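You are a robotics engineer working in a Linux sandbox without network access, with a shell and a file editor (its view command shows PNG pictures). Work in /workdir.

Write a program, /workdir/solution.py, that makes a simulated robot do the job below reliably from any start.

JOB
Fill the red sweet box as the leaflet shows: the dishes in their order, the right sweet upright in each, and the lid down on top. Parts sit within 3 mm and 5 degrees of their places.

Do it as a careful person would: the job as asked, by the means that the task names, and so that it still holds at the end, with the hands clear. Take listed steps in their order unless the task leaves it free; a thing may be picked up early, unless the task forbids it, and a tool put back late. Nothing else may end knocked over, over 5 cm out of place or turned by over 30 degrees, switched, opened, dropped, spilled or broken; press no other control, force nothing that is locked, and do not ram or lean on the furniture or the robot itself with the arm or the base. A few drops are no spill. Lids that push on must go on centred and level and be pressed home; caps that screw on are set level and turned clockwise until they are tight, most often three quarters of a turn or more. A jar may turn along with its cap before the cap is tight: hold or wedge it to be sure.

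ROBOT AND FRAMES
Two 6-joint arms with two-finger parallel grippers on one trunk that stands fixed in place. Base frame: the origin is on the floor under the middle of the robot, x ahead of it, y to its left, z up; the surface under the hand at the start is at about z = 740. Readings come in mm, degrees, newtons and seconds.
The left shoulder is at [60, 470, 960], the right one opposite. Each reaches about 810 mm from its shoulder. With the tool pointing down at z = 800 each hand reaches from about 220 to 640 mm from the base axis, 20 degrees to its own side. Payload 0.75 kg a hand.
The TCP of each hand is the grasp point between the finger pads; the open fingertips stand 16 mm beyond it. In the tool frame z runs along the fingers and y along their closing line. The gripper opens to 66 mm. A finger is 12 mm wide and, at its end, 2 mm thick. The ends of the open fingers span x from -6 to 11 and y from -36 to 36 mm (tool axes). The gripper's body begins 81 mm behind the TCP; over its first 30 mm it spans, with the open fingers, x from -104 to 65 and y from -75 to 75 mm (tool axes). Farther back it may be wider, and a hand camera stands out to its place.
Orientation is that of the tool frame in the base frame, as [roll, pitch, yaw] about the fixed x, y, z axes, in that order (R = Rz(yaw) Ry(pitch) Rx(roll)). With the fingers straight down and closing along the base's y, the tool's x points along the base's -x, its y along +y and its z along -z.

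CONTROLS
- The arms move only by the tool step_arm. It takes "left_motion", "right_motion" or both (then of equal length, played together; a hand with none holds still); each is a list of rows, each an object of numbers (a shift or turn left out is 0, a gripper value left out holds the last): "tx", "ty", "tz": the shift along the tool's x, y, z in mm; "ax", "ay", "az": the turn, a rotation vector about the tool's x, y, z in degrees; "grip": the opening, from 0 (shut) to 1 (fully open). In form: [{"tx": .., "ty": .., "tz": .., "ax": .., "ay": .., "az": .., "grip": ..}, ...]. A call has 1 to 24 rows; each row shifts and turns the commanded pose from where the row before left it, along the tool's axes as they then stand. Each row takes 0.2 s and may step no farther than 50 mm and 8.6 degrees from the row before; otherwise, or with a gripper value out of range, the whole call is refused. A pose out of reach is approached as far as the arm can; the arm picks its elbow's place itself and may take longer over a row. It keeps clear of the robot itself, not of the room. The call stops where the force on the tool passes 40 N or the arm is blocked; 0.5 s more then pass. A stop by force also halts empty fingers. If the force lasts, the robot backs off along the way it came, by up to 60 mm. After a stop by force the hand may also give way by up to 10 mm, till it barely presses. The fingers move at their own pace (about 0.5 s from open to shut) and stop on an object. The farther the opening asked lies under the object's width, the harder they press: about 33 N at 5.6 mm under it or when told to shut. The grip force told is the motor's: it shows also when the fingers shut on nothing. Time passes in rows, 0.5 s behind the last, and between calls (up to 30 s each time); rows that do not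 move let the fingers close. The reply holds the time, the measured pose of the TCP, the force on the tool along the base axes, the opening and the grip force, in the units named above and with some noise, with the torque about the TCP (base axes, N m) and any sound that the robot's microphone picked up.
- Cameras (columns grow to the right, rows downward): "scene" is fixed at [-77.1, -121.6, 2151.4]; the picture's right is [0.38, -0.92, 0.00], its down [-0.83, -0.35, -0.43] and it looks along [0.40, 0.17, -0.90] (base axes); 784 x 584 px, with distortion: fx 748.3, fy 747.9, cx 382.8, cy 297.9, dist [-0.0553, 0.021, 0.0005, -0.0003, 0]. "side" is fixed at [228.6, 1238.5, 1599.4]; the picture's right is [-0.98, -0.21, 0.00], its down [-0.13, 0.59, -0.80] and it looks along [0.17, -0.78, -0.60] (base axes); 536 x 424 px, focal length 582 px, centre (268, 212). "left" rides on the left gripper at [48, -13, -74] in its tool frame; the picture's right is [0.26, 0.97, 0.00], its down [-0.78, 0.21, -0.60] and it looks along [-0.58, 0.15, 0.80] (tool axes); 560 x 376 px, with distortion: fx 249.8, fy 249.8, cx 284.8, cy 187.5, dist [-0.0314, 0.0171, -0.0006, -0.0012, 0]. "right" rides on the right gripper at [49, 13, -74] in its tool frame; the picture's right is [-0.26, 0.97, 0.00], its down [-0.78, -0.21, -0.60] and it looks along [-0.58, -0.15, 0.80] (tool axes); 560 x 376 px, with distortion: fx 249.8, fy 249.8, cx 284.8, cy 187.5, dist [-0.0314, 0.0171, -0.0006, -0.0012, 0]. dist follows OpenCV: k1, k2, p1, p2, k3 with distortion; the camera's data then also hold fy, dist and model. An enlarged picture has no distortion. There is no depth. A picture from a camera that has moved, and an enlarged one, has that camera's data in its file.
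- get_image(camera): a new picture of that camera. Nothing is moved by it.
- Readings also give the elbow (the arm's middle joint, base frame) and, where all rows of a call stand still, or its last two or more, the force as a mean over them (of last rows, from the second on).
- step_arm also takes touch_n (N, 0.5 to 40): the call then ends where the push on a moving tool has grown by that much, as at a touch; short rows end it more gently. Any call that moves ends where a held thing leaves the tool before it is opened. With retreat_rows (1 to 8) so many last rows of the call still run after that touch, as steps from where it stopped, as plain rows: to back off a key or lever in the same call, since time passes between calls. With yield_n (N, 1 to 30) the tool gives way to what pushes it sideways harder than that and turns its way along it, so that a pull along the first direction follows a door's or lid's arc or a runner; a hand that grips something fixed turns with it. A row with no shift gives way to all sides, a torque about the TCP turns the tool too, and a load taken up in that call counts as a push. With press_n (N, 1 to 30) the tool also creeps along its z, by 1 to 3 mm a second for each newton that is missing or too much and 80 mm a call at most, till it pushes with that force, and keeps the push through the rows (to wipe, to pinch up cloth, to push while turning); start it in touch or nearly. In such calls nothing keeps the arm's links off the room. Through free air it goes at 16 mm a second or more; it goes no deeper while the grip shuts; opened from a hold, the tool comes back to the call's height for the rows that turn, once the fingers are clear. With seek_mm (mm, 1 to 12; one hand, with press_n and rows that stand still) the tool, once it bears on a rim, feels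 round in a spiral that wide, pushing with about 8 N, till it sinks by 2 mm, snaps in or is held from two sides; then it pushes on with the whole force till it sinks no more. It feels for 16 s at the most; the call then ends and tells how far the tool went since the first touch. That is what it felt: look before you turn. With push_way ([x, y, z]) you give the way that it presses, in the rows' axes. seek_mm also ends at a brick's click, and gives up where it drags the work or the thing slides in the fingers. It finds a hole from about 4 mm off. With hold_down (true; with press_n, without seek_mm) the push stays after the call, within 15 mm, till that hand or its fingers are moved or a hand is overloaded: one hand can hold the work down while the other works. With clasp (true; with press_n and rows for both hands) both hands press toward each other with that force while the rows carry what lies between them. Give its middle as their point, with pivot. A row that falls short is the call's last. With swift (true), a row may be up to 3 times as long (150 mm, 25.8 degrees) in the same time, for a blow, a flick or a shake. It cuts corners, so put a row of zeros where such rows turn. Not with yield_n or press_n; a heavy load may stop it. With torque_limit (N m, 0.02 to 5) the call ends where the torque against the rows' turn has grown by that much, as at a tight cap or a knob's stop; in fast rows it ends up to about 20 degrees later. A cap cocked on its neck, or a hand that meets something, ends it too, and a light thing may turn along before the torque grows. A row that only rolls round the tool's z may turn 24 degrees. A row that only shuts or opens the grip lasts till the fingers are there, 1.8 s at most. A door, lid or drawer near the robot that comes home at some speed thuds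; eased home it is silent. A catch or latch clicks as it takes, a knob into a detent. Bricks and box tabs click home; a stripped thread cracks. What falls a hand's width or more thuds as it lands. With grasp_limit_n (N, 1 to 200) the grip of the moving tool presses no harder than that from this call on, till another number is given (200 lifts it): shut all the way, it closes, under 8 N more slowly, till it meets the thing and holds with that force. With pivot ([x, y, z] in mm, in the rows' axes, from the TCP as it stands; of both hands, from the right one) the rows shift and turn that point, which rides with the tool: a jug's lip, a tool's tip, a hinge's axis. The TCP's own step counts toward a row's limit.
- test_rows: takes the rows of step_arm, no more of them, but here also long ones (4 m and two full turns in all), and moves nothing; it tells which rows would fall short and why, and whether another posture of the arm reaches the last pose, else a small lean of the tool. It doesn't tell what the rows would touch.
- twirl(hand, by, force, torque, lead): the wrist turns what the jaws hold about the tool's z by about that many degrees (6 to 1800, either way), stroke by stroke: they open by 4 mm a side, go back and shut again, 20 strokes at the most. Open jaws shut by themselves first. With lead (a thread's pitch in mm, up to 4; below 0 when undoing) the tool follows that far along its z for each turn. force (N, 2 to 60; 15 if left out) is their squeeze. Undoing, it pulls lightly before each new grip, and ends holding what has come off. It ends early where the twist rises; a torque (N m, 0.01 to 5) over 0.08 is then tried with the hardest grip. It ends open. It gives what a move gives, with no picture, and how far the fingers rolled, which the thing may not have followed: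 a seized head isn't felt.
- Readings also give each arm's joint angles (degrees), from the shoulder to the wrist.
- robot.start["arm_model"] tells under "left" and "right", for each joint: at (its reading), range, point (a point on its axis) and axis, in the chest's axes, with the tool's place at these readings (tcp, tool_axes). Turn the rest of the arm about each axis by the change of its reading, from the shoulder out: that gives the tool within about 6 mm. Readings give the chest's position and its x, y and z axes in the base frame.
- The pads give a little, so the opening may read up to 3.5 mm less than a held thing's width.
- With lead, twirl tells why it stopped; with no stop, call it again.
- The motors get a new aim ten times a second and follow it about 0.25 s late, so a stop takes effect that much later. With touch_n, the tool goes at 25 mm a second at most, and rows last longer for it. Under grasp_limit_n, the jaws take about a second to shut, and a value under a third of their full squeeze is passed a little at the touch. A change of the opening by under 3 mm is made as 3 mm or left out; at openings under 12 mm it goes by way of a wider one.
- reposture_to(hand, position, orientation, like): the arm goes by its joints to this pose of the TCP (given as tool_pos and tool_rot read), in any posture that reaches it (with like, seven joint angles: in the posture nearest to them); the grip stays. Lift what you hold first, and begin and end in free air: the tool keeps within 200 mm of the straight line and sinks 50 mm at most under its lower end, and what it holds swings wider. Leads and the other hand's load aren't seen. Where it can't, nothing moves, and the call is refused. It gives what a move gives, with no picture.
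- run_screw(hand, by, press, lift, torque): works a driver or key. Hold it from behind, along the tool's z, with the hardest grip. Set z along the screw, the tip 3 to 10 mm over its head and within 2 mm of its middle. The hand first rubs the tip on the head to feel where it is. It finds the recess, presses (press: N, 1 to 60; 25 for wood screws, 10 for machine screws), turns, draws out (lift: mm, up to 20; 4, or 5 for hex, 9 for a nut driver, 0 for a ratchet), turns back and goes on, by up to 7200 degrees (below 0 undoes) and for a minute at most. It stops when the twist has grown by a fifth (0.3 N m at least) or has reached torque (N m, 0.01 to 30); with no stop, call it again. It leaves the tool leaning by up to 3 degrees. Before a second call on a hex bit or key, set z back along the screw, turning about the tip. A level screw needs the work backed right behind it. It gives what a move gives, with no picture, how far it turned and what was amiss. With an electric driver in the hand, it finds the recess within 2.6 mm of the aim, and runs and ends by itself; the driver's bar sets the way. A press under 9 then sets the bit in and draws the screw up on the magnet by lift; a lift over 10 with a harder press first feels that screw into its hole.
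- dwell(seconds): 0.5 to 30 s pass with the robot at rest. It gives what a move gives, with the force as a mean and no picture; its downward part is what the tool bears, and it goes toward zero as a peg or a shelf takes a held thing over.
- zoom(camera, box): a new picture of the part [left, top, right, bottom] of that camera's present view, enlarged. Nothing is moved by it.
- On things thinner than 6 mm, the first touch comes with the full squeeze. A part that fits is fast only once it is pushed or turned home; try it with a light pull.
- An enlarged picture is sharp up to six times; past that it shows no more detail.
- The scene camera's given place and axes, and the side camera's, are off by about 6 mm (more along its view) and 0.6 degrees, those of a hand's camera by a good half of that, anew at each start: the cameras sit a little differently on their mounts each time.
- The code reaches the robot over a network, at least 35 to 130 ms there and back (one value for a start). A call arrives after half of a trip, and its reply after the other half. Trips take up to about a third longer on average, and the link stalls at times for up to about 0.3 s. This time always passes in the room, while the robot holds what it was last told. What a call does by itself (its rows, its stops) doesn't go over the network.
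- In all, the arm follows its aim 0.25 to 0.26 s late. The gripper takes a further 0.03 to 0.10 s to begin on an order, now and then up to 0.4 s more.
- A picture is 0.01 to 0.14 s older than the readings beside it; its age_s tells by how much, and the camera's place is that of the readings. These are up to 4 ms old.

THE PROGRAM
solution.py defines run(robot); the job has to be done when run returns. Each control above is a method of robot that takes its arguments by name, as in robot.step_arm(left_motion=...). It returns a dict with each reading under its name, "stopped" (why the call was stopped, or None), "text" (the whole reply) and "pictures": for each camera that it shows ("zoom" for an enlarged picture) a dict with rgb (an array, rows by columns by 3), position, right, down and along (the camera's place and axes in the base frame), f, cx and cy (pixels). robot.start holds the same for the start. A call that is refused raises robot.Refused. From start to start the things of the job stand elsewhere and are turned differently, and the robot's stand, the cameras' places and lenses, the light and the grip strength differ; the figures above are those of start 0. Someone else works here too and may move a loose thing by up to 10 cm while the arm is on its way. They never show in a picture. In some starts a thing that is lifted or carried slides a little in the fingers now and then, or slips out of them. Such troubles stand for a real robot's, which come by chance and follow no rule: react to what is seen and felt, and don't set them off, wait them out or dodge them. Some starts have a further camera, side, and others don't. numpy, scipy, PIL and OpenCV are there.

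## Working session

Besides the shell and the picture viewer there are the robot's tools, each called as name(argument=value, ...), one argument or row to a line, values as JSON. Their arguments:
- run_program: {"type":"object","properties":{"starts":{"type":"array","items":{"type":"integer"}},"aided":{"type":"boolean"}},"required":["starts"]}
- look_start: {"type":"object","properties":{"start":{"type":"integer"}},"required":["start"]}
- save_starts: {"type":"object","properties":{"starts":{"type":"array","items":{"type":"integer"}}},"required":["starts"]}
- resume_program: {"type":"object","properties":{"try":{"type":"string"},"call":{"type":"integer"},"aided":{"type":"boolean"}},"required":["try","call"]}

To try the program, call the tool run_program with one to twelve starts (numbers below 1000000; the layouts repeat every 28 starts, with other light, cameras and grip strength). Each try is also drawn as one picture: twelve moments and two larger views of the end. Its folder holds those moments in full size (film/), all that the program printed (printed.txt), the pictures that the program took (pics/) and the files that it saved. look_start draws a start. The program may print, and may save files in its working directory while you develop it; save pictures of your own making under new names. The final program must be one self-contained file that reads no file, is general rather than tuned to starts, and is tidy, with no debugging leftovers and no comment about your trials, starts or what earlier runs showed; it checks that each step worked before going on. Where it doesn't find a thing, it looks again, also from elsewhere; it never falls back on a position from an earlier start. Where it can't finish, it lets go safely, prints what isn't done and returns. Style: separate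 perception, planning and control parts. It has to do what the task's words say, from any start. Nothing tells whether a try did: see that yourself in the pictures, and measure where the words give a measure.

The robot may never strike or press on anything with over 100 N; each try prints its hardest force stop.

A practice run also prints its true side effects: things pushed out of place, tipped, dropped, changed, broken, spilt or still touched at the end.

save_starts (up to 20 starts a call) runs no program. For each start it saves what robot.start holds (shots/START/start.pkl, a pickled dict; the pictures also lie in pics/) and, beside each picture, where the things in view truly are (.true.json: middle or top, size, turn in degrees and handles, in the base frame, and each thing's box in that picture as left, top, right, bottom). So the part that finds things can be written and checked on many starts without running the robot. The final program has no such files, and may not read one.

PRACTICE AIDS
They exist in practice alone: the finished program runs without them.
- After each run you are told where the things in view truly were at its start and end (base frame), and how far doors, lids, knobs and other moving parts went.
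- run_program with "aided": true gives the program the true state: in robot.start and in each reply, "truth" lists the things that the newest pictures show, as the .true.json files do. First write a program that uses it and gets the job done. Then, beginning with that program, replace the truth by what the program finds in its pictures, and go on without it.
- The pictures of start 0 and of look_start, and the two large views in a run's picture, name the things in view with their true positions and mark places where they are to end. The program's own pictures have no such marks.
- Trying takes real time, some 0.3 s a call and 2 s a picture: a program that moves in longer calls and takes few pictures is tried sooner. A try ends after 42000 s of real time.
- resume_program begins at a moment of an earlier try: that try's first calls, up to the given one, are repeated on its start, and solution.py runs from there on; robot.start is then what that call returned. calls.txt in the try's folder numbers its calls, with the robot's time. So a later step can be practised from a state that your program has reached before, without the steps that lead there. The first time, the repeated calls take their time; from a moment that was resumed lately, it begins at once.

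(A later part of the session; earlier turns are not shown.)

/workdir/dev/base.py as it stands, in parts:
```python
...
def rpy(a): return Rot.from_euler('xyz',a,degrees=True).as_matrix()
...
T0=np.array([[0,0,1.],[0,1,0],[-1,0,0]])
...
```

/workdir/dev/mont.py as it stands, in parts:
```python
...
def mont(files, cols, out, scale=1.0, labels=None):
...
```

View /workdir/dev/m1.png

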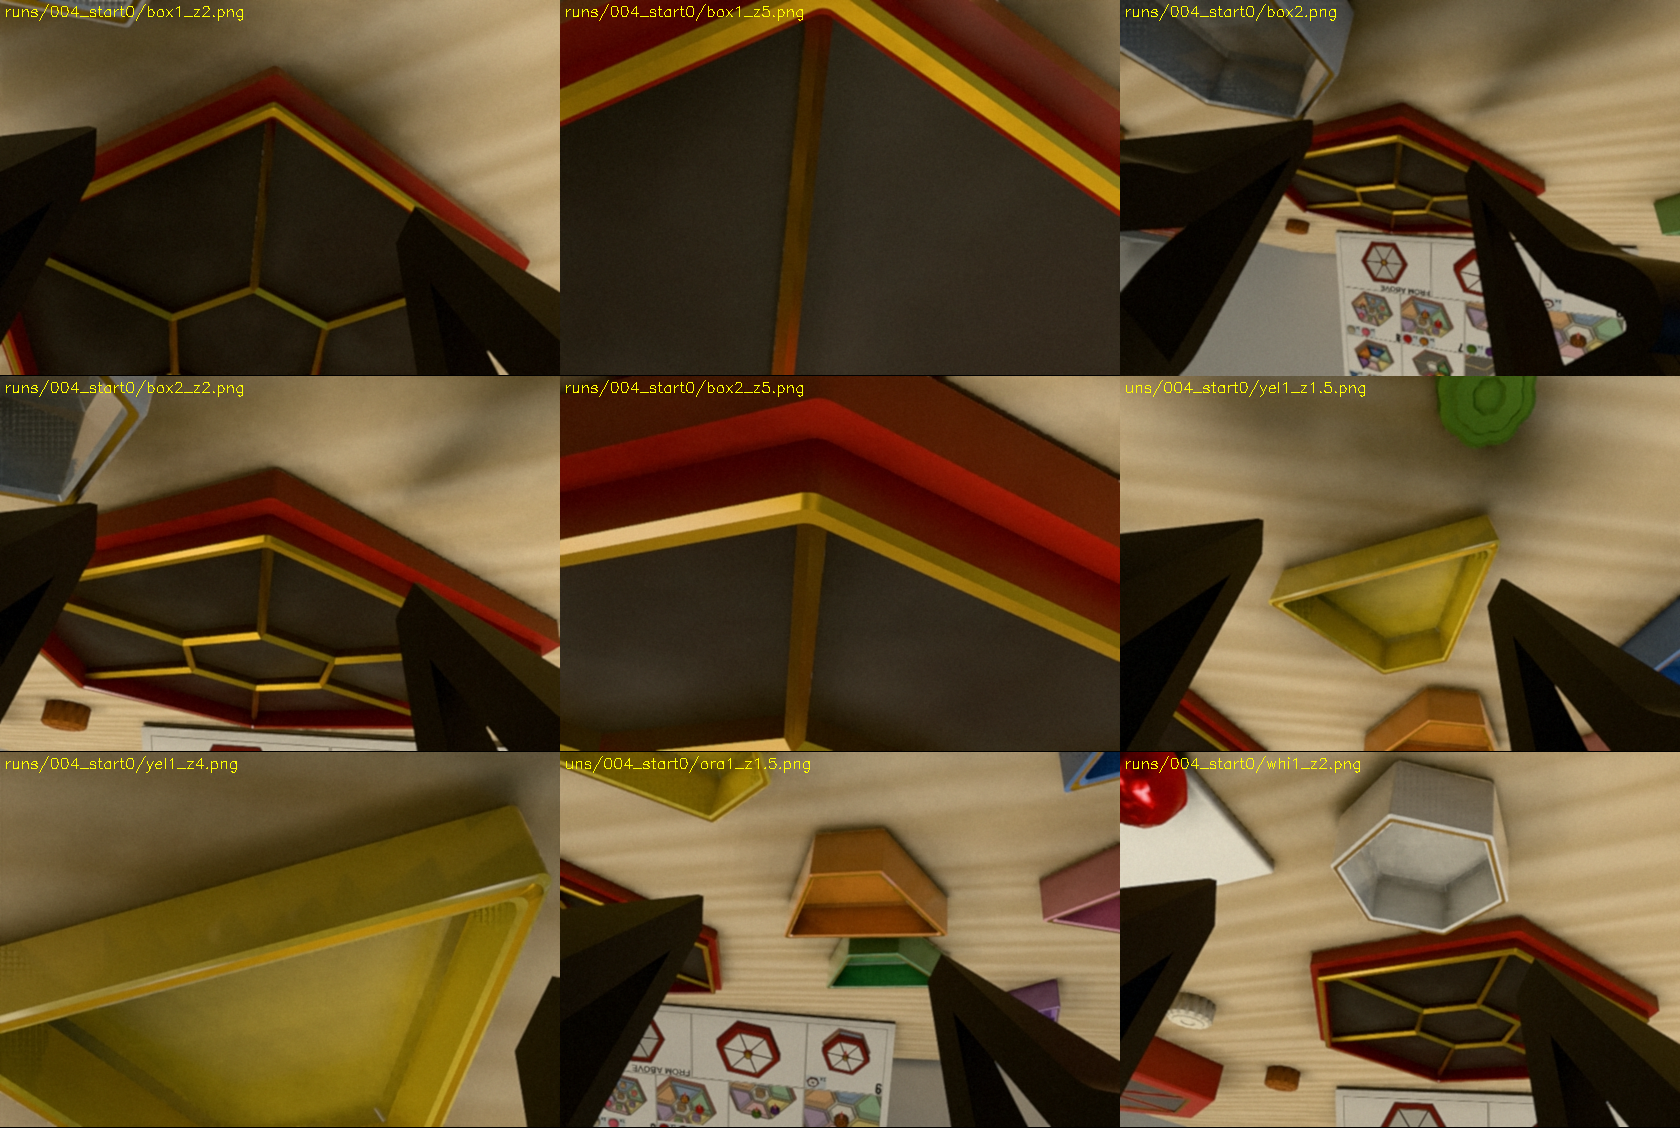

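View /workdir/dev/m2.png

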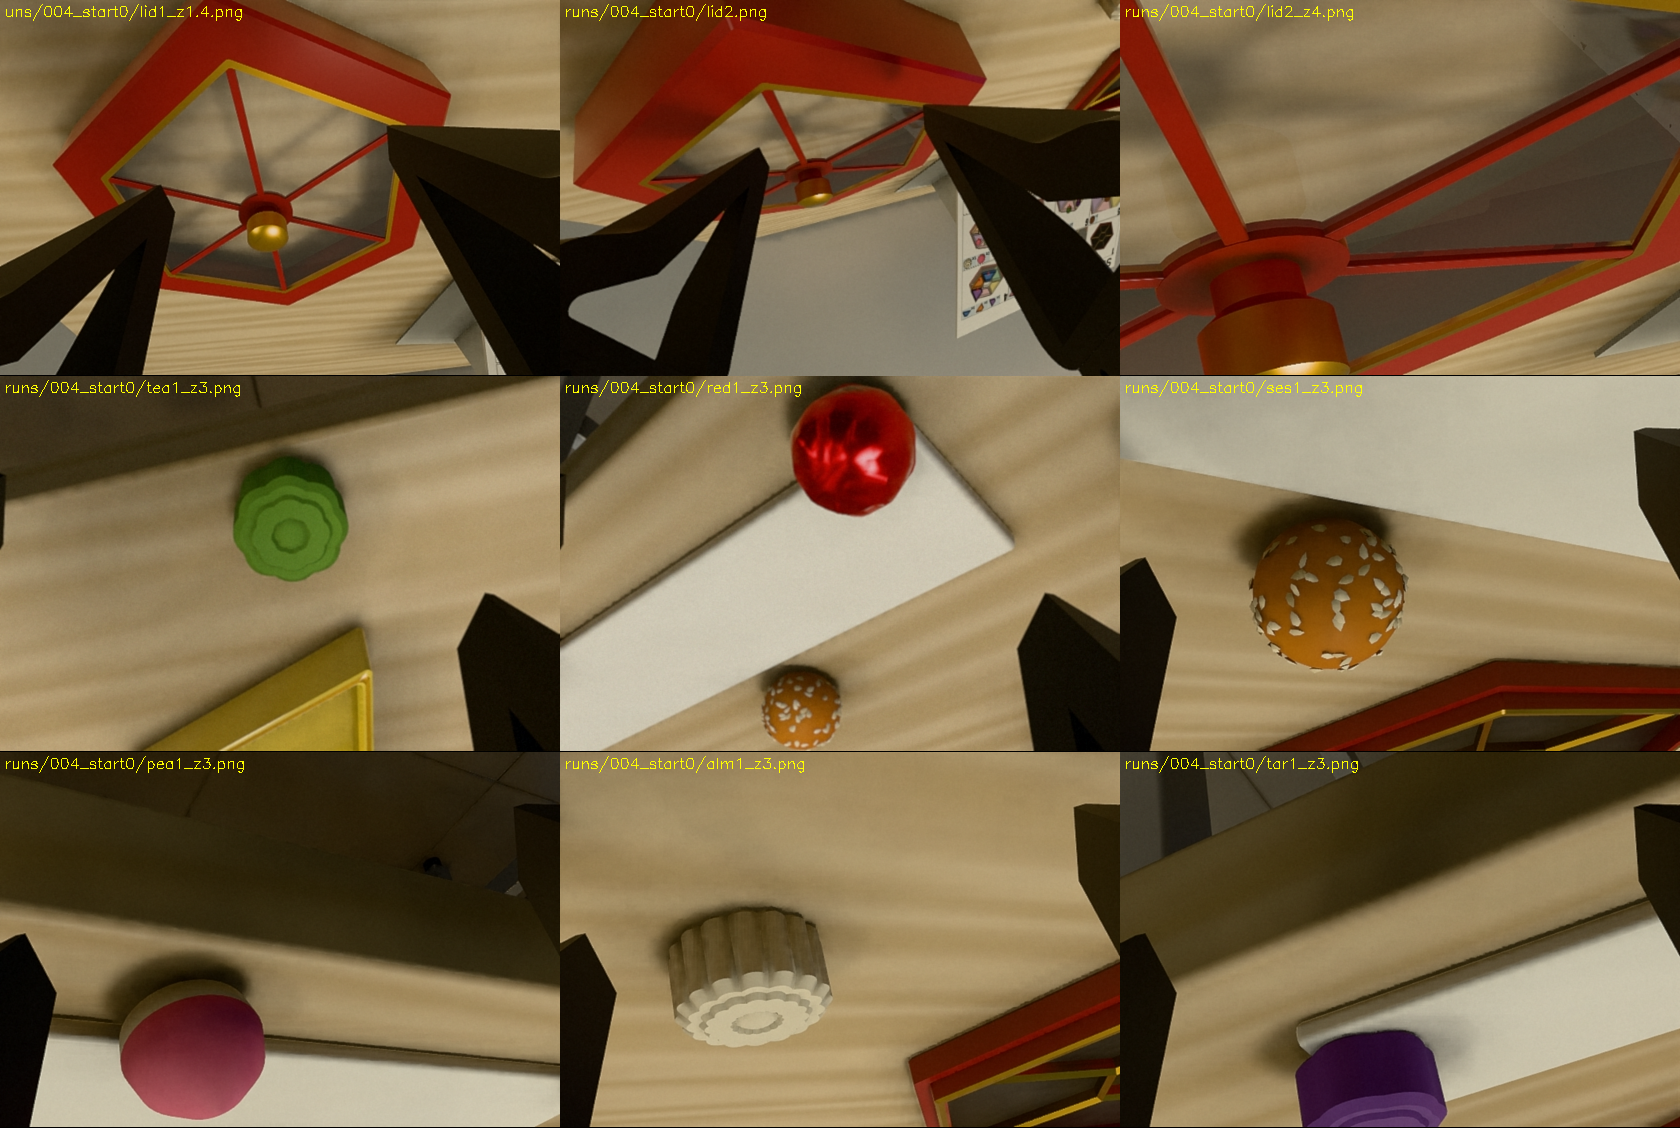

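View /workdir/dev/m3.png

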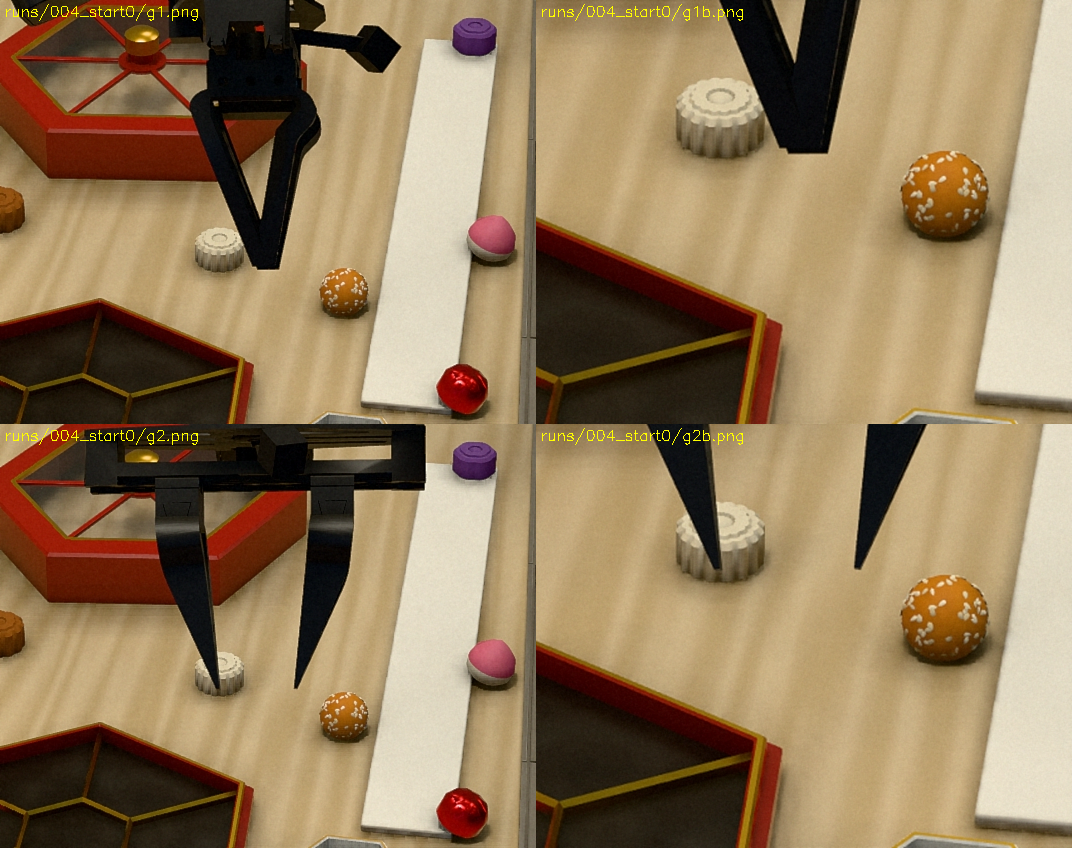

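```bash
cd /workdir
python3 - <<'EOF'
exec(open('/workdir/dev/base.py').read())
import glob,json
for f in ['003_start0/a1','004_start0/g1','004_start0/g1b','004_start0/box1_z2','004_start0/box1']:
    d=pickle.load(open(f'/workdir/runs/{f}.pkl','rb')); print(f,{k:v for k,v in d.items() if k not in('read','truth')})
# camera in tool frame
for f in sorted(glob.glob('/workdir/runs/004_start0/???[12].pkl')):
    d=pickle.load(open(f,'rb')); h=d['cam']; R=rpy(d['read'][h+'_tool_rot']); p=d['read'][h+'_tool_pos']
    np.set_printoptions(precision=3)
    print(h,R.T@(d['position']-p),R.T@d['right'],R.T@d['along'])
for s in range(4):
    st=pickle.load(open(f'/workdir/shots/{s}/start.pkl','rb'))
    for h in('left','right'):
        d=st['pictures'][h]; R=rpy(st[h+'_tool_rot']); p=st[h+'_tool_pos']
        print(s,h,R.T@(d['position']-p),R.T@d['right'],R.T@d['along'],d['f'],d['cx'],d['cy'],d['dist'])
    print({k:v for k,v in st['pictures']['scene'].items() if k in('f','cx','cy','fy','dist')})
# manual back-projection in the scene zooms
pos=np.array([-77.1,-121.6,2151.4]); Rc=np.array([[0.3835,-0.9235,0],[-0.8324,-0.3457,-0.433],[0.3999,0.1661,-0.9014]]).T
def bp(u,v,z,K):
    d=Rc@[(u-K[1])/K[0],(v-K[2])/K[0],1]; return pos+d*(z-pos[2])/d[2]
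K5=(2731.1,402.1,284.7);K6=(3102.8,-346.8,158.4)
def hexa(pts,z,K):
    P=np.array([bp(*p,z,K) for p in pts]); print(P.mean(0),np.linalg.norm(np.diff(P,axis=0),axis=1)*.866)
hexa([(326,230),(371,193),(430,207),(444,265),(400,302),(339,288)],746,K5)
hexa([(241,364),(201,194),(340,79),(524,127),(571,293)],756,K5)
hexa([(233,377),(191,195),(338,73),(529,124),(581,300)],746,K5)
hexa([(201,130),(420,69),(612,215),(588,436),(360,503),(167,347)],778,K6)
hexa([(240,159),(415,111),(567,227),(548,402),(367,455),(214,330)],780,K6)
EOF
python3 - <<'EOF'
import cv2,numpy as np,sys
sys.path.insert(0,'/workdir/dev'); from mont import mont
R='/workdir/runs/004_start0/'
def crop(f,x0,y0,x1,y1,s):
    i=cv2.imread(f)[y0:y1,x0:x1]; i=(255*(i/255.)**0.7).astype(np.uint8); return cv2.resize(i,None,fx=s,fy=s,interpolation=cv2.INTER_CUBIC)
mont([crop(R+'ora1_z4.png',0,0,560,376,1.25),crop(R+'whi1_z2.png',190,0,410,190,2.5),crop(R+'box2_z2.png',130,220,410,360,2.5),crop(R+'g1b.png',0,260,280,424,2.5)],2,'/workdir/dev/m1.png')
EOF
```

```text
003_start0/a1 {'position': array([429.7, 235.7, 949.6]), 'right': array([0.09, 1.  , 0.01]), 'down': array([ 0.81, -0.08,  0.59]), 'along': array([ 0.59, -0.04, -0.81]), 'f': 246.4, 'cx': 283.4, 'cy': 186.8, 'age_s': 0.017, 'cam': 'left'}
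004_start0/g1 {'position': array([ 228.6, 1238.5, 1599.4]), 'right': array([-0.98, -0.21,  0.  ]), 'down': array([-0.13,  0.59, -0.8 ]), 'along': array([ 0.17, -0.78, -0.6 ]), 'f': 2439.1, 'cx': 217.8, 'cy': 429.8, 'age_s': 0.044, 'cam': 'side'}
004_start0/g1b {'position': array([ 228.6, 1238.5, 1599.4]), 'right': array([-0.98, -0.21,  0.  ]), 'down': array([-0.13,  0.59, -0.8 ]), 'along': array([ 0.17, -0.78, -0.6 ]), 'f': 4397.2, 'cx': 181.2, 'cy': 442.3, 'age_s': 0.021, 'cam': 'side'}
004_start0/box1_z2 {'position': array([402.8, 189.1, 890.6]), 'right': array([0.25, 0.97, 0.  ]), 'down': array([ 0.77, -0.2 ,  0.61]), 'along': array([ 0.59, -0.15, -0.8 ]), 'f': 492.5, 'cx': 278.7, 'cy': 262.6, 'age_s': 0.033, 'cam': 'left'}
004_start0/box1 {'position': array([402.8, 189.1, 890.7]), 'right': array([0.25, 0.97, 0.  ]), 'down': array([ 0.77, -0.2 ,  0.61]), 'along': array([ 0.59, -0.15, -0.8 ]), 'f': 249.8, 'cx': 284.8, 'cy': 187.5, 'fy': 249.8, 'dist': array([-0.03,  0.02, -0.  , -0.  ,  0.  ]), 'model': 'radial', 'age_s': 0.046, 'cam': 'left'}
right [ 47.777  12.491 -72.782] [-0.255  0.967 -0.001] [-0.576 -0.151  0.804]
left [ 49.849 -12.598 -74.616] [0.257 0.966 0.001] [-0.576  0.153  0.803]
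left [ 49.773 -12.905 -74.826] [ 0.257  0.966 -0.   ] [-0.577  0.154  0.802]
right [ 47.433  12.696 -72.707] [-0.255  0.967  0.   ] [-0.576 -0.152  0.803]
right [ 47.466  12.408 -72.824] [-0.248  0.969  0.   ] [-0.578 -0.148  0.803]
left [ 49.611 -13.033 -74.644] [ 0.261  0.965 -0.001] [-0.576  0.157  0.802]
right [ 48.012  12.7   -72.692] [-0.255  0.967 -0.002] [-0.577 -0.151  0.803]
left [ 49.679 -12.716 -74.761] [0.257 0.966 0.   ] [-0.576  0.153  0.803]
right [ 47.838  12.509 -72.556] [-0.255  0.967 -0.002] [-0.577 -0.151  0.803]
right [ 47.601  12.942 -72.648] [-0.255  0.967 -0.001] [-0.576 -0.151  0.803]
left [ 49.729 -12.787 -74.675] [0.257 0.966 0.001] [-0.575  0.152  0.804]
left [ 49.89  -12.698 -74.836] [ 0.258  0.966 -0.002] [-0.576  0.155  0.803]
left [ 49.721 -12.775 -74.868] [0.258 0.966 0.   ] [-0.576  0.154  0.803]
0 left [ 49.66  -12.766 -74.475] [0.257 0.967 0.   ] [-0.575  0.152  0.804] 249.8 284.8 187.5 [-0.031  0.017 -0.001 -0.001  0.   ]
0 right [ 47.597  12.612 -72.798] [-0.255  0.967  0.   ] [-0.575 -0.152  0.804] 249.8 284.8 187.5 [-0.031  0.017 -0.001 -0.001  0.   ]
{'f': 748.3, 'cx': 382.8, 'cy': 297.9, 'fy': 747.9, 'dist': array([-0.055,  0.021,  0.001, -0.   ,  0.   ])}
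1 left [ 49.939 -12.481 -74.845] [0.255 0.967 0.   ] [-0.576  0.152  0.803] 249.8 284.8 187.5 [-0.031  0.017 -0.001 -0.001  0.   ]
1 right [ 47.887  12.276 -72.869] [-0.257  0.966  0.001] [-0.575 -0.154  0.803] 249.8 284.8 187.5 [-0.031  0.017 -0.001 -0.001  0.   ]
{'f': 468.1, 'cx': 382.8, 'cy': 297.9, 'fy': 467.8, 'dist': array([-0.055,  0.021,  0.001, -0.   ,  0.   ])}
2 left [ 49.59  -12.769 -75.008] [0.256 0.967 0.   ] [-0.576  0.152  0.803] 249.8 284.8 187.5 [-0.031  0.017 -0.001 -0.001  0.   ]
2 right [ 47.642  12.481 -72.471] [-0.256  0.967  0.002] [-0.576 -0.154  0.803] 249.8 284.8 187.5 [-0.031  0.017 -0.001 -0.001  0.   ]
{'f': 748.3, 'cx': 382.8, 'cy': 297.9, 'fy': 747.9, 'dist': array([-0.055,  0.021,  0.001, -0.   ,  0.   ])}
3 left [ 49.774 -12.751 -74.846] [0.254 0.967 0.001] [-0.576  0.151  0.803] 249.8 284.8 187.5 [-0.031  0.017 -0.001 -0.001  0.   ]
3 right [ 47.715  12.538 -72.983] [-0.257  0.966  0.001] [-0.577 -0.155  0.802] 249.8 284.8 187.5 [-0.031  0.017 -0.001 -0.001  0.   ]
{'f': 649.0, 'cx': 382.8, 'cy': 297.9, 'fy': 648.7, 'dist': array([-0.055,  0.021,  0.001, -0.   ,  0.   ])}
[564.7   155.613 746.   ] [30.555 30.65  33.07  29.803 31.097]
[580.433 167.912 756.   ] [95.426 95.27  97.254 95.236]
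[583.651 169.96  746.   ] [102.589 101.646 101.957 101.85 ]
[ 608.742 -221.751  778.   ] [101.018 100.995 101.735 100.022  99.721]
[ 608.498 -221.703  780.   ] [80.03  79.621 80.594 79.742 79.694]
```

View /workdir/dev/m1.png

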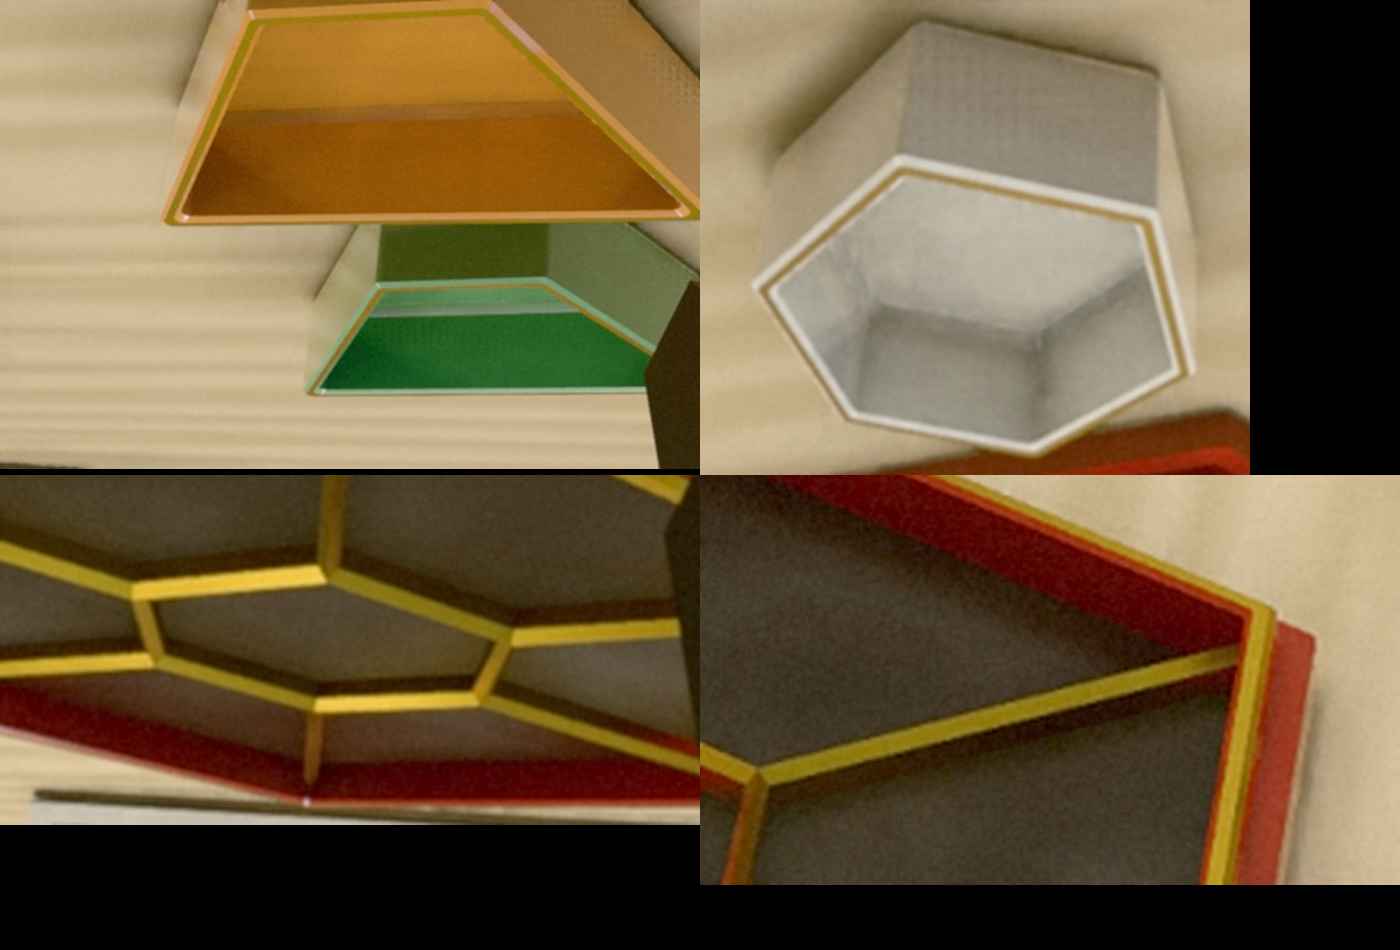

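```bash
mkdir -p /workdir/src; cd /workdir; cat > src/a_geometry.py <<'EOF'
import itertools

import cv2
import numpy as np
from scipy.spatial.transform import Rotation

# ======================================================================================
# Geometry (mm and degrees; a pose is a 4 x 4 matrix, a twist is [shift, rotation vector])
# ======================================================================================

UP = np.array([0.0, 0.0, 1.0])
norm = np.linalg.norm


def unit(v):
    v = np.asarray(v, float)
    return v / np.maximum(norm(v, axis=-1, keepdims=True), 1e-12)


def turn(vector):
    return Rotation.from_rotvec(np.asarray(vector, float), degrees=True).as_matrix()


def turn_vector(rotation):
    return Rotation.from_matrix(rotation).as_rotvec(degrees=True)


def about(axis, angle):
    """Rotation about the x (0), y (1) or z (2) axis."""
    c, s = np.cos(np.radians(angle)), np.sin(np.radians(angle))
    i, j = (axis + 1) % 3, (axis + 2) % 3
    rotation = np.eye(3)
    rotation[i, i], rotation[i, j], rotation[j, i], rotation[j, j] = c, -s, s, c
    return rotation


def pose(position=(0, 0, 0), rotation=None):
    result = np.eye(4)
    result[:3, 3] = position
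    if rotation is not None:
        result[:3, :3] = rotation
    return result


def flat_pose(x, y, z, yaw=0.0):
    return pose((x, y, z), about(2, yaw))


def inverse(p):
    return pose(-p[:3, :3].T @ p[:3, 3], p[:3, :3].T)


def apply(p, points):
    return np.asarray(points, float) @ p[:3, :3].T + p[:3, 3]


def shifted(p, shift):
    return pose(p[:3, 3] + shift, p[:3, :3])


def twisted(p, twist):
    """The pose shifted, and turned about its own origin, along its parent's axes."""
    return pose(p[:3, 3] + twist[:3], turn(twist[3:]) @ p[:3, :3])


def twist_between(a, b):
    return np.r_[b[:3, 3] - a[:3, 3], turn_vector(b[:3, :3] @ a[:3, :3].T)]


def yaw_of(p):
    return np.degrees(np.arctan2(p[1, 0] - p[0, 1], p[0, 0] + p[1, 1]))


def tilt_of(p):
    return np.degrees(np.arccos(np.clip(p[2, 2], -1, 1)))


def wrap(angle, period=360.0):
    return (angle + period / 2) % period - period / 2


def heading(angle):
    return np.array([np.cos(np.radians(angle)), np.sin(np.radians(angle)), 0.0])


def cross_matrix(v):
    return np.array([[0, -v[2], v[1]], [v[2], 0, -v[0]], [-v[1], v[0], 0.0]])


def carry_twist(origin, target):
    """Matrix that restates a twist about one point as the same motion about another."""
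    matrix = np.eye(6)
    matrix[:3, 3:] = -cross_matrix(np.radians(np.asarray(target) - origin))
    return matrix
EOF
cat > dev/v0.py <<'EOF'
exec(open('/workdir/src/a_geometry.py').read())
import pickle, json, glob
np.set_printoptions(precision=2, suppress=True, linewidth=200)
def ring(angles,dists,inset,z):
    n=np.array([heading(a)[:2] for a in angles]); d=np.array(dists,float)-inset
    return np.array([[*np.linalg.solve([n[i-1],n[i]],[d[i-1],d[i]]),z] for i in range(len(n))])
class Shape:
    def __init__(s): s.tris=[]; s.E=[]
    def edge(s,a,b,n1,n2,crease,tag):
        k=max(1,int(round(norm(b-a)/9)))
        for i in range(k): s.E.append((a+(b-a)*(i+.5)/k,(b-a)/k/2,n1,n2,crease,tag))
    def strip(s,rings,creases,closed=True,caps=(True,True),tag='',corners=()):
        rings=np.array(rings,float); m,n=rings.shape[:2]; segs=range(n if closed else n-1)
        N=np.zeros((m+1,n,3)); N[0]=-UP; N[m]=UP
        for j in range(m-1):
            for i in segs:
                a,b,c,d=rings[j,i],rings[j,(i+1)%n],rings[j+1,(i+1)%n],rings[j+1,i]
                N[j+1,i]=unit(np.cross(c-a,d-b)); s.tris+=[(a,b,c),(a,c,d)]
        for j,c in ((0,caps[0]),(m-1,caps[1])):
            if c: s.tris+=[(rings[j,0],rings[j,i],rings[j,i+1]) for i in range(1,n-1)]
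        for j in range(m):
            if creases[j] is not None:
                for i in segs: s.edge(rings[j,i],rings[j,(i+1)%n],N[j,i],N[j+1,i],creases[j],f'{tag}{j}')
        for j in corners:
            for i in segs: s.edge(rings[j,i],rings[j+1,i],N[j+1,i-1],N[j+1,i],0,tag+'c')
    def done(s):
        s.tris=np.array(s.tris); s.mid,s.half,s.n1,s.n2,s.crease,s.tag=[np.array(c) for c in zip(*s.E)]; return s
HEX=[30,90,150,210,270,330]
G=dict(fl=101,flz=6,wo=96.5,woz=14.5,wt=95.2,wi=93.7,wi2=93,wiz=15,bz=4,rib=30.5,rw=1.3,rz=7,rt=8.5,dw=3,dh=26,db=0,do=0,lz=38,lt=99.5,lh=40,go=80.5,gi=77.5,sp=1.5,gz=40.5)
def box(g):
    s=Shape(); P=[(g['fl'],0),(g['fl'],g['flz']),(g['wo'],g['flz']),(g['wo'],g['woz']),(g['wt'],16),(g['wi'],16),(g['wi2'],g['wiz']),(g['wi2'],g['bz'])]
    s.strip([ring(HEX,[a]*6,0,z) for a,z in P],[0,1,None,1,0,1,0,1],tag='b')
    c=ring(HEX,[g['rib']]*6,0,0); o=ring(HEX,[93]*6,0,0)
    for i in range(6):
        for a,b in ((c[i-1],c[i]),(c[i],o[i])):
            n=unit(np.cross(b-a,UP))
            s.strip([[a+n*w+UP*z,b+n*w+UP*z] for w,z in ((g['rw'],g['bz']),(g['rw'],g['rz']),(0,g['rt']),(-g['rw'],g['rz']),(-g['rw'],g['bz']))],[None,1,0,1,None],False,(0,0),'r')
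    return s.done()
FAN=([90,210,270,330],[29,28.75,29,28.75])
def dish(g,A,D):
    s=Shape(); s.strip([ring(A,D,i,z) for i,z in ((g['db'],0),(g['do'],g['dh']),(g['dw'],g['dh']),(g['dw'],4))],[0,1,1,None],tag='d'); return s.done()
def lid(g):
    s=Shape(); s.strip([ring(HEX,[a]*6,0,z) for a,z in ((101,0),(101,g['lz']),(g['lt'],g['lh']),(g['go'],g['lh']),(g['gi'],g['lh']+.01),(g['gi'],g['lh']-2))],[0,0,0,1,1,None],caps=(0,0),tag='l')
    for k in range(6):
        d=heading(60*k); n=np.cross(d,UP)
        s.strip([[d*20+n*w+UP*z,d*86+n*w+UP*z] for w,z in ((g['sp'],g['gz']-1.5),(g['sp'],g['gz']),(-g['sp'],g['gz']),(-g['sp'],g['gz']-1.5))],[0,0,0,0],False,(0,0),'s')
    s=s.done(); s.n2[s.tag=='s3']=-UP; return s
def shapes(g):
    f=dish(g,*FAN); return dict(box=box(g),white=dish(g,HEX,[28.5]*6),lid=lid(g),**{c:f for c in 'pink yellow green blue orange purple'.split()})
def fingers(opening,m=2.5):
    T=[]
    for sg in (-1,1):
        s=Shape(); y=opening/2
        s.strip([[(x0-m,sg*(y+y0-m),z),(x1+m,sg*(y+y0-m),z),(x1+m,sg*(y+y1+m),z),(x0-m,sg*(y+y1+m),z)] for x0,x1,y0,y1,z in ((-3,9,0,2,16+m),(-19,18,3,20,-30),(-27,30,3,24,-50),(-27,30,3,24,-66))],[None]*4); T+=s.tris
    return np.array(T)
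def hidden(eye,P,tris):
    if not len(tris) or not len(P): return np.zeros(len(P),bool)
    a,b,c=(tris-eye).transpose(1,0,2); D=P-eye; L=norm(D,axis=1)
    vol=np.einsum('ij,ij->i',a,np.cross(b,c)); sg=np.sign(vol)[:,None]
    u,v,w=D@(np.cross(a,b)*sg).T,D@(np.cross(b,c)*sg).T,D@(np.cross(c,a)*sg).T
    return ((u>=0)&(v>=0)&(w>=0)&((u+v+w)*(1-0.6/L)[:,None]>np.abs(vol))).any(1)
NB=12
class View:
    def __init__(s,p):
        rgb=p['rgb']; s.f,s.cx,s.cy=p['f'],p['cx'],p['cy']
        if 'dist' in p:
            K=np.array([[s.f,0,s.cx],[0,p['fy'],s.cy],[0,0,1]]); K2=K.copy(); K2[1,1]=s.f
            mx,my=cv2.initUndistortRectifyMap(K,np.array(p['dist']),None,K2,rgb.shape[1::-1],cv2.CV_32FC1); rgb=cv2.remap(rgb,mx,my,cv2.INTER_CUBIC,borderMode=cv2.BORDER_REPLICATE)
        s.rgb=rgb; s.h,s.w=rgb.shape[:2]
        s.pose=pose(p['position'],Rotation.from_matrix(np.c_[p['right'],p['down'],p['along']]).as_matrix())
        s.log=np.log(cv2.GaussianBlur(rgb.astype(np.float32),(0,0),0.6)+25); s._dt=None
    def pix(s,P):
        z=np.maximum(P[...,2:],1); return P[...,:2]/z*s.f+[s.cx,s.cy]
    def dt(s):
        if s._dt is None:
            L=cv2.GaussianBlur(s.log,(0,0),0.7); gx=cv2.Sobel(L,-1,1,0)/8; gy=cv2.Sobel(L,-1,0,1)/8
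            xx,yy,xy=(gx*gx).sum(2),(gy*gy).sum(2),(gx*gy).sum(2)
            th=0.5*np.arctan2(2*xy,xx-yy); m=np.sqrt(xx+yy)*2000
            e=cv2.Canny((m*np.cos(th)).astype(np.int16),(m*np.sin(th)).astype(np.int16),60,130,L2gradient=True)>0; s.e=e
            s._dt=np.stack([cv2.distanceTransform((~(e&(np.abs(wrap(th-k*np.pi/NB,np.pi))<1.1*np.pi/NB))).astype(np.uint8),cv2.DIST_L2,3) for k in range(NB)])
        return s._dt
def samples(view,cam,sh,T,occ):
    """edge pieces of shape sh at pose T visible from camera pose cam; occ: triangles in the same frame"""
    M=apply(T,sh.mid); eye=apply(inverse(T),cam[:3,3]); d=eye-sh.mid
    f1=(sh.n1*d).sum(1)>0; f2=(sh.n2*d).sum(1)>0
    C=apply(inverse(cam),M); uv=view.pix(C)
    ok=((f1!=f2)|(f1&(sh.crease>0)))&(C[:,2]>20)&(uv>4).all(1)&(uv<[view.w-5,view.h-5]).all(1)
    i=np.flatnonzero(ok); return i[~hidden(cam[:3,3],M[i],occ)]
def search(view,P,H,T,S,rng,n=1200,its=9):
    """P,H in a frame whose pose in the camera is T; S: 6xk spread of twists (camera axes, about T's origin)"""
    dt=view.dt(); C=apply(T,P); t=view.pix(apply(T,P+H))-view.pix(apply(T,P-H))
    b=np.round((np.arctan2(t[:,1],t[:,0])+np.pi/2)/np.pi*NB).astype(int)%NB; L=(C-T[:3,3]).astype(np.float32)
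    def proj(Z):
        tw=Z@S.T; return view.pix(L@turn(tw[:,3:]).transpose(0,2,1).astype(np.float32)+(T[:3,3]+tw[:,None,:3]).astype(np.float32))
    Z=rng.normal(size=(n*3,S.shape[1])); Z[0]=0
    for it in range(its):
        uv=proj(Z); spread=np.sqrt(uv[:200].var(0).sum(1).mean()); sig=np.clip(spread*.25,1.2,10)
        u=np.clip(uv[...,0]+.5,0,view.w-1).astype(int); v=np.clip(uv[...,1]+.5,0,view.h-1).astype(int)
        sc=np.exp(-.5*(np.minimum(dt[b,v,u],99)/sig)**2).mean(1)-.002*(Z**2).sum(1)
        E=Z[np.argsort(-sc)[:40]]
        Z=np.r_[E,E[rng.integers(0,40,n)//rng.integers(1,4,n)]+(E[rng.integers(0,40,n)]-E[rng.integers(0,40,n)])*rng.uniform(.1,.7,(n,1))]
    return twisted(T,S@Z[0]),sc.max()
def measure(view,A,B,reach):
    a,b=view.pix(A),view.pix(B); m=(a+b)/2; t=unit(b-a); nrm=np.c_[-t[:,1],t[:,0]]
    d=np.arange(-reach-1,reach+1.01,.5); s=np.linspace(-.4,.4,7)
    g=(m[:,None,None]+s[None,:,None,None]*(b-a)[:,None,None]+d[None,None,:,None]*nrm[:,None,None]).astype(np.float32).reshape(len(m),-1,2)
    pr=cv2.remap(view.log,g,None,cv2.INTER_LINEAR,borderMode=cv2.BORDER_REPLICATE).reshape(len(m),len(s),len(d),3).mean(1)
    gr=norm(pr[:,2:]-pr[:,:-2],axis=2); d=d[2:-2]; l,c,r=gr[:,:-2],gr[:,1:-1],gr[:,2:]
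    pk=(c>l)&(c>=r)&(c>.025); off=d+.25*(l-r)/np.minimum(l-2*c+r,-1e-9)
    w=pk*c/(c+.1)*np.exp(-2*(d/reach)**2); k=w.argmax(1); i=np.arange(len(m))
    ok=pk[i,k]; return m+nrm*np.where(ok,off[i,k],0)[:,None],nrm,ok*(c/(c+.1))[i,k]
def polish(view,P,H,T,S,reaches=(5,4,3,2,2)):
    z=np.zeros(S.shape[1]); T0=T
    for reach in reaches:
        q,nrm,w=measure(view,apply(T,P-H),apply(T,P+H),reach)
        for _ in range(3):
            C=apply(T,P); r=((q-view.pix(C))*nrm).sum(1)
            g=np.c_[nrm,-(nrm*C[:,:2]).sum(1)/C[:,2]]*view.f/C[:,2:]; J=np.c_[g,np.radians(np.cross(C-T[:3,3],g))]@S
            W=w/(1+(r/(reach*.3))**2); z=z+np.linalg.solve(J.T@(J*W[:,None])+np.eye(len(z)),J.T@(W*r)-z); T=twisted(T0,S@z)
    return T,((np.abs(r)<1)&(w>0)).mean(),r,w
def load(f):
    d=pickle.load(open(f+'.pkl','rb')); d['rgb']=cv2.imread(f+'.png')[:,:,::-1].copy(); return d
def draw(view,C,s=2,im=None,col=(255,255,0)):
    if im is None: im=cv2.resize((255*(view.rgb[:,:,::-1]/255.)**.75).astype(np.uint8),None,fx=s,fy=s,interpolation=cv2.INTER_CUBIC)
    for u,v in (view.pix(C)+.5)*s-.5: cv2.circle(im,(int(u*8),int(v*8)),8,col,-1,cv2.LINE_AA,3)
    return im
KEY={'lacquer sweet box':'box','sweet box lid':'lid','small mooncake':'mooncake','green tea cake':'tea','red foil sweet':'foil'}
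def key(n): return KEY.get(n,n.split()[0])
def truth(s):
    T={}
    for f in glob.glob(f'/workdir/shots/{s}/pics/*.true.json'):
        for t in json.load(open(f))['things']: T[key(t['name'])]=t
    return T
EOF
cat > dev/t1.py <<'EOF'
exec(open('/workdir/dev/v0.py').read())
import sys,time; sys.path.insert(0,'/workdir/dev'); from mont import mont
SH=shapes(G); TR=truth(0); W={k:flat_pose(*TR[k]['centre'][:2],740,TR[k]['yaw']) for k in SH}
occ0=np.concatenate([apply(W[k],SH[k].tris) for k in SH]); rng=np.random.default_rng(0); ims=[]; out={}
for f in ['003_start0/a0','003_start0/b0','003_start0/c0']+['004_start0/'+n for n in 'box1 box2 yel1 ora1 whi1 tea1 red1 lid1 lid2 ses1 pea1 alm1 tar1'.split()]:
    t=time.time(); d=load('/workdir/runs/'+f); v=View(d); h=d['cam']; r=d['read']
    tool=pose(r[h+'_tool_pos'],Rotation.from_euler('xyz',r[h+'_tool_rot'],degrees=True).as_matrix()); mount=inverse(tool)@v.pose; cam=v.pose
    for st in range(2):
        tl=cam@inverse(mount); occ=np.r_[occ0,apply(tl,fingers(r[h+'_opening']))]; P=[];H=[]
        for k in SH:
            i=samples(v,cam,SH[k],W[k],occ); P.append(apply(W[k],SH[k].mid[i])-tl[:3,3]); H.append(SH[k].half[i]@W[k][:3,:3].T)
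        P=np.concatenate(P);H=np.concatenate(H); O=pose(tl[:3,3]); T=inverse(cam)@O; S=np.diag([7,7,7,3.5,3.5,3.5])*(1,.3)[st]; j=rng.permutation(len(P))[:200]
        T,sc=search(v,P[j],H[j],T,S,rng); T,inl,_,_=polish(v,P,H,T,S); cam=O@inverse(T)
    tl=cam@inverse(mount); e=twist_between(tool,tl); out[f]=cam
    print(f[-5:],h,len(P),'%.2f %.2f'%(sc,inl),'base',e,'tool',tool[:3,:3].T@e[:3],tool[:3,:3].T@e[3:],np.round(r[h+'_joint angles']),'%.1fs'%(time.time()-t))
    ims.append(draw(v,apply(T,P),1))
pickle.dump(out,open('/workdir/dev/cams0.pkl','wb'))
mont(ims,4,'/workdir/dev/m1.png',.88)
EOF
python3 dev/t1.py
```

```text
t0/a0 left 428 0.75 0.66 base [-1.82  5.41  1.23  1.   -2.39 -3.35] tool [ 3.57  4.47 -1.17] [-1.79 -1.93  3.32] [30. 31.  0. 80. -0. 69. 10.] 0.4s
t0/b0 left 380 0.77 0.61 base [-0.01  5.11  1.36  0.7  -2.   -3.59] tool [ 2.51  4.45 -1.36] [-1.57 -1.41  3.59] [33. 36.  0. 80. -0. 63.  4.] 0.3s
t0/c0 left 261 0.72 0.70 base [ 0.33  4.08  1.22  1.14 -1.67 -3.33] tool [ 1.71  3.72 -1.21] [-1.8  -0.9   3.34] [33. 36.  0. 80. -0. 63.  4.] 0.3s
/box1 left 301 0.74 0.62 base [-0.83  3.79 -1.04  0.66 -2.62 -2.93] tool [2.61 2.88 1.03] [-1.84 -1.98  2.94] [37. 37.  0. 82. -0. 60.  8.] 0.3s
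/box2 left 248 0.70 0.76 base [-4.92  0.65  0.24  0.54 -1.89 -3.58] tool [ 3.81 -1.85 -2.6 ] [ 0.66 -1.39  3.79] [ 38.  29.   0. 115. -41.   7.  48.] 0.3s
/yel1 left 339 0.70 0.59 base [-3.36  4.29  2.65  0.44 -1.51 -4.06] tool [ 3.35  4.25 -2.71] [-0.39 -1.49  4.07] [ 31.  12.   0. 127.  -0.  41.  31.] 0.3s
/ora1 left 313 0.67 0.68 base [-3.01  2.74  0.32  2.98 -1.19 -1.93] tool [ 2.94  1.59 -2.34] [-1.61 -0.13  3.38] [ 14.   3.   0. 143.  76.   3. -80.] 0.3s
/whi1 left 446 0.70 0.63 base [-2.24 -2.57 -3.08  1.23 -2.45 -3.13] tool [ 2.13 -3.32  2.35] [-0.49 -1.57  3.82] [ 54.  11.   0. 128. -38.  19.  59.] 0.3s
/tea1 left 502 0.68 0.63 base [ 1.31  6.95 -3.52  1.   -2.47 -3.95] tool [0.94 7.   3.54] [-1.82 -2.01  3.92] [ 36.  -8.   0. 139.   1.  50.  17.] 0.3s
/red1 left 445 0.69 0.66 base [-1.14  3.49 -1.56  0.26 -2.76 -3.2 ] tool [3.69 1.48 0.4 ] [-1.11 -1.6   3.76] [ 59.  17.   0. 112.  -5.  32.  14.] 0.3s
/lid1 right 221 0.84 0.76 base [ 1.29  6.68  8.9   1.99 -2.94 -3.68] tool [-4.93  5.94 -8.12] [-0.25 -3.48  3.74] [26. 29.  0. 86. -1. 54.  7.] 0.3s
/lid2 right 239 0.72 0.77 base [-16.94  17.6    6.78   4.53   2.59   0.24] tool [  3.62  22.35 -11.4 ] [-4.06  0.94  3.14] [ 26.  29.   0. 110. -88.   4.  94.] 0.3s
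/ses1 right 422 0.73 0.76 base [-14.94   8.19   9.89   4.38  -0.28  -3.19] tool [ -2.19  16.72 -10.19] [-0.6  -3.54  4.07] [ 53.  35.   0. 103.  -8.  12.  10.] 0.3s
/pea1 right 513 0.73 0.86 base [-24.75  -3.34  -0.85   2.     3.67  -0.81] tool [16.42 16.63 -8.84] [-3.09  0.86  2.8 ] [  58.   21.    0.  130. -111.    4.  118.] 0.3s
/alm1 right 164 0.76 0.77 base [-3.84  8.98  6.57  4.89 -1.22 -2.26] tool [-5.82  9.35 -4.16] [-1.39 -4.11  3.42] [46. 39.  0. 94. -9. 17. 13.] 0.2s
/tar1 right 115 0.85 0.90 base [-25.4   -8.6   -1.92   4.68   2.13   0.05] tool [ 22.78  -8.48 -11.49] [-4.04  2.1   2.39] [  35.   12.    0.  153. -123.   20.  156.] 0.2s
```

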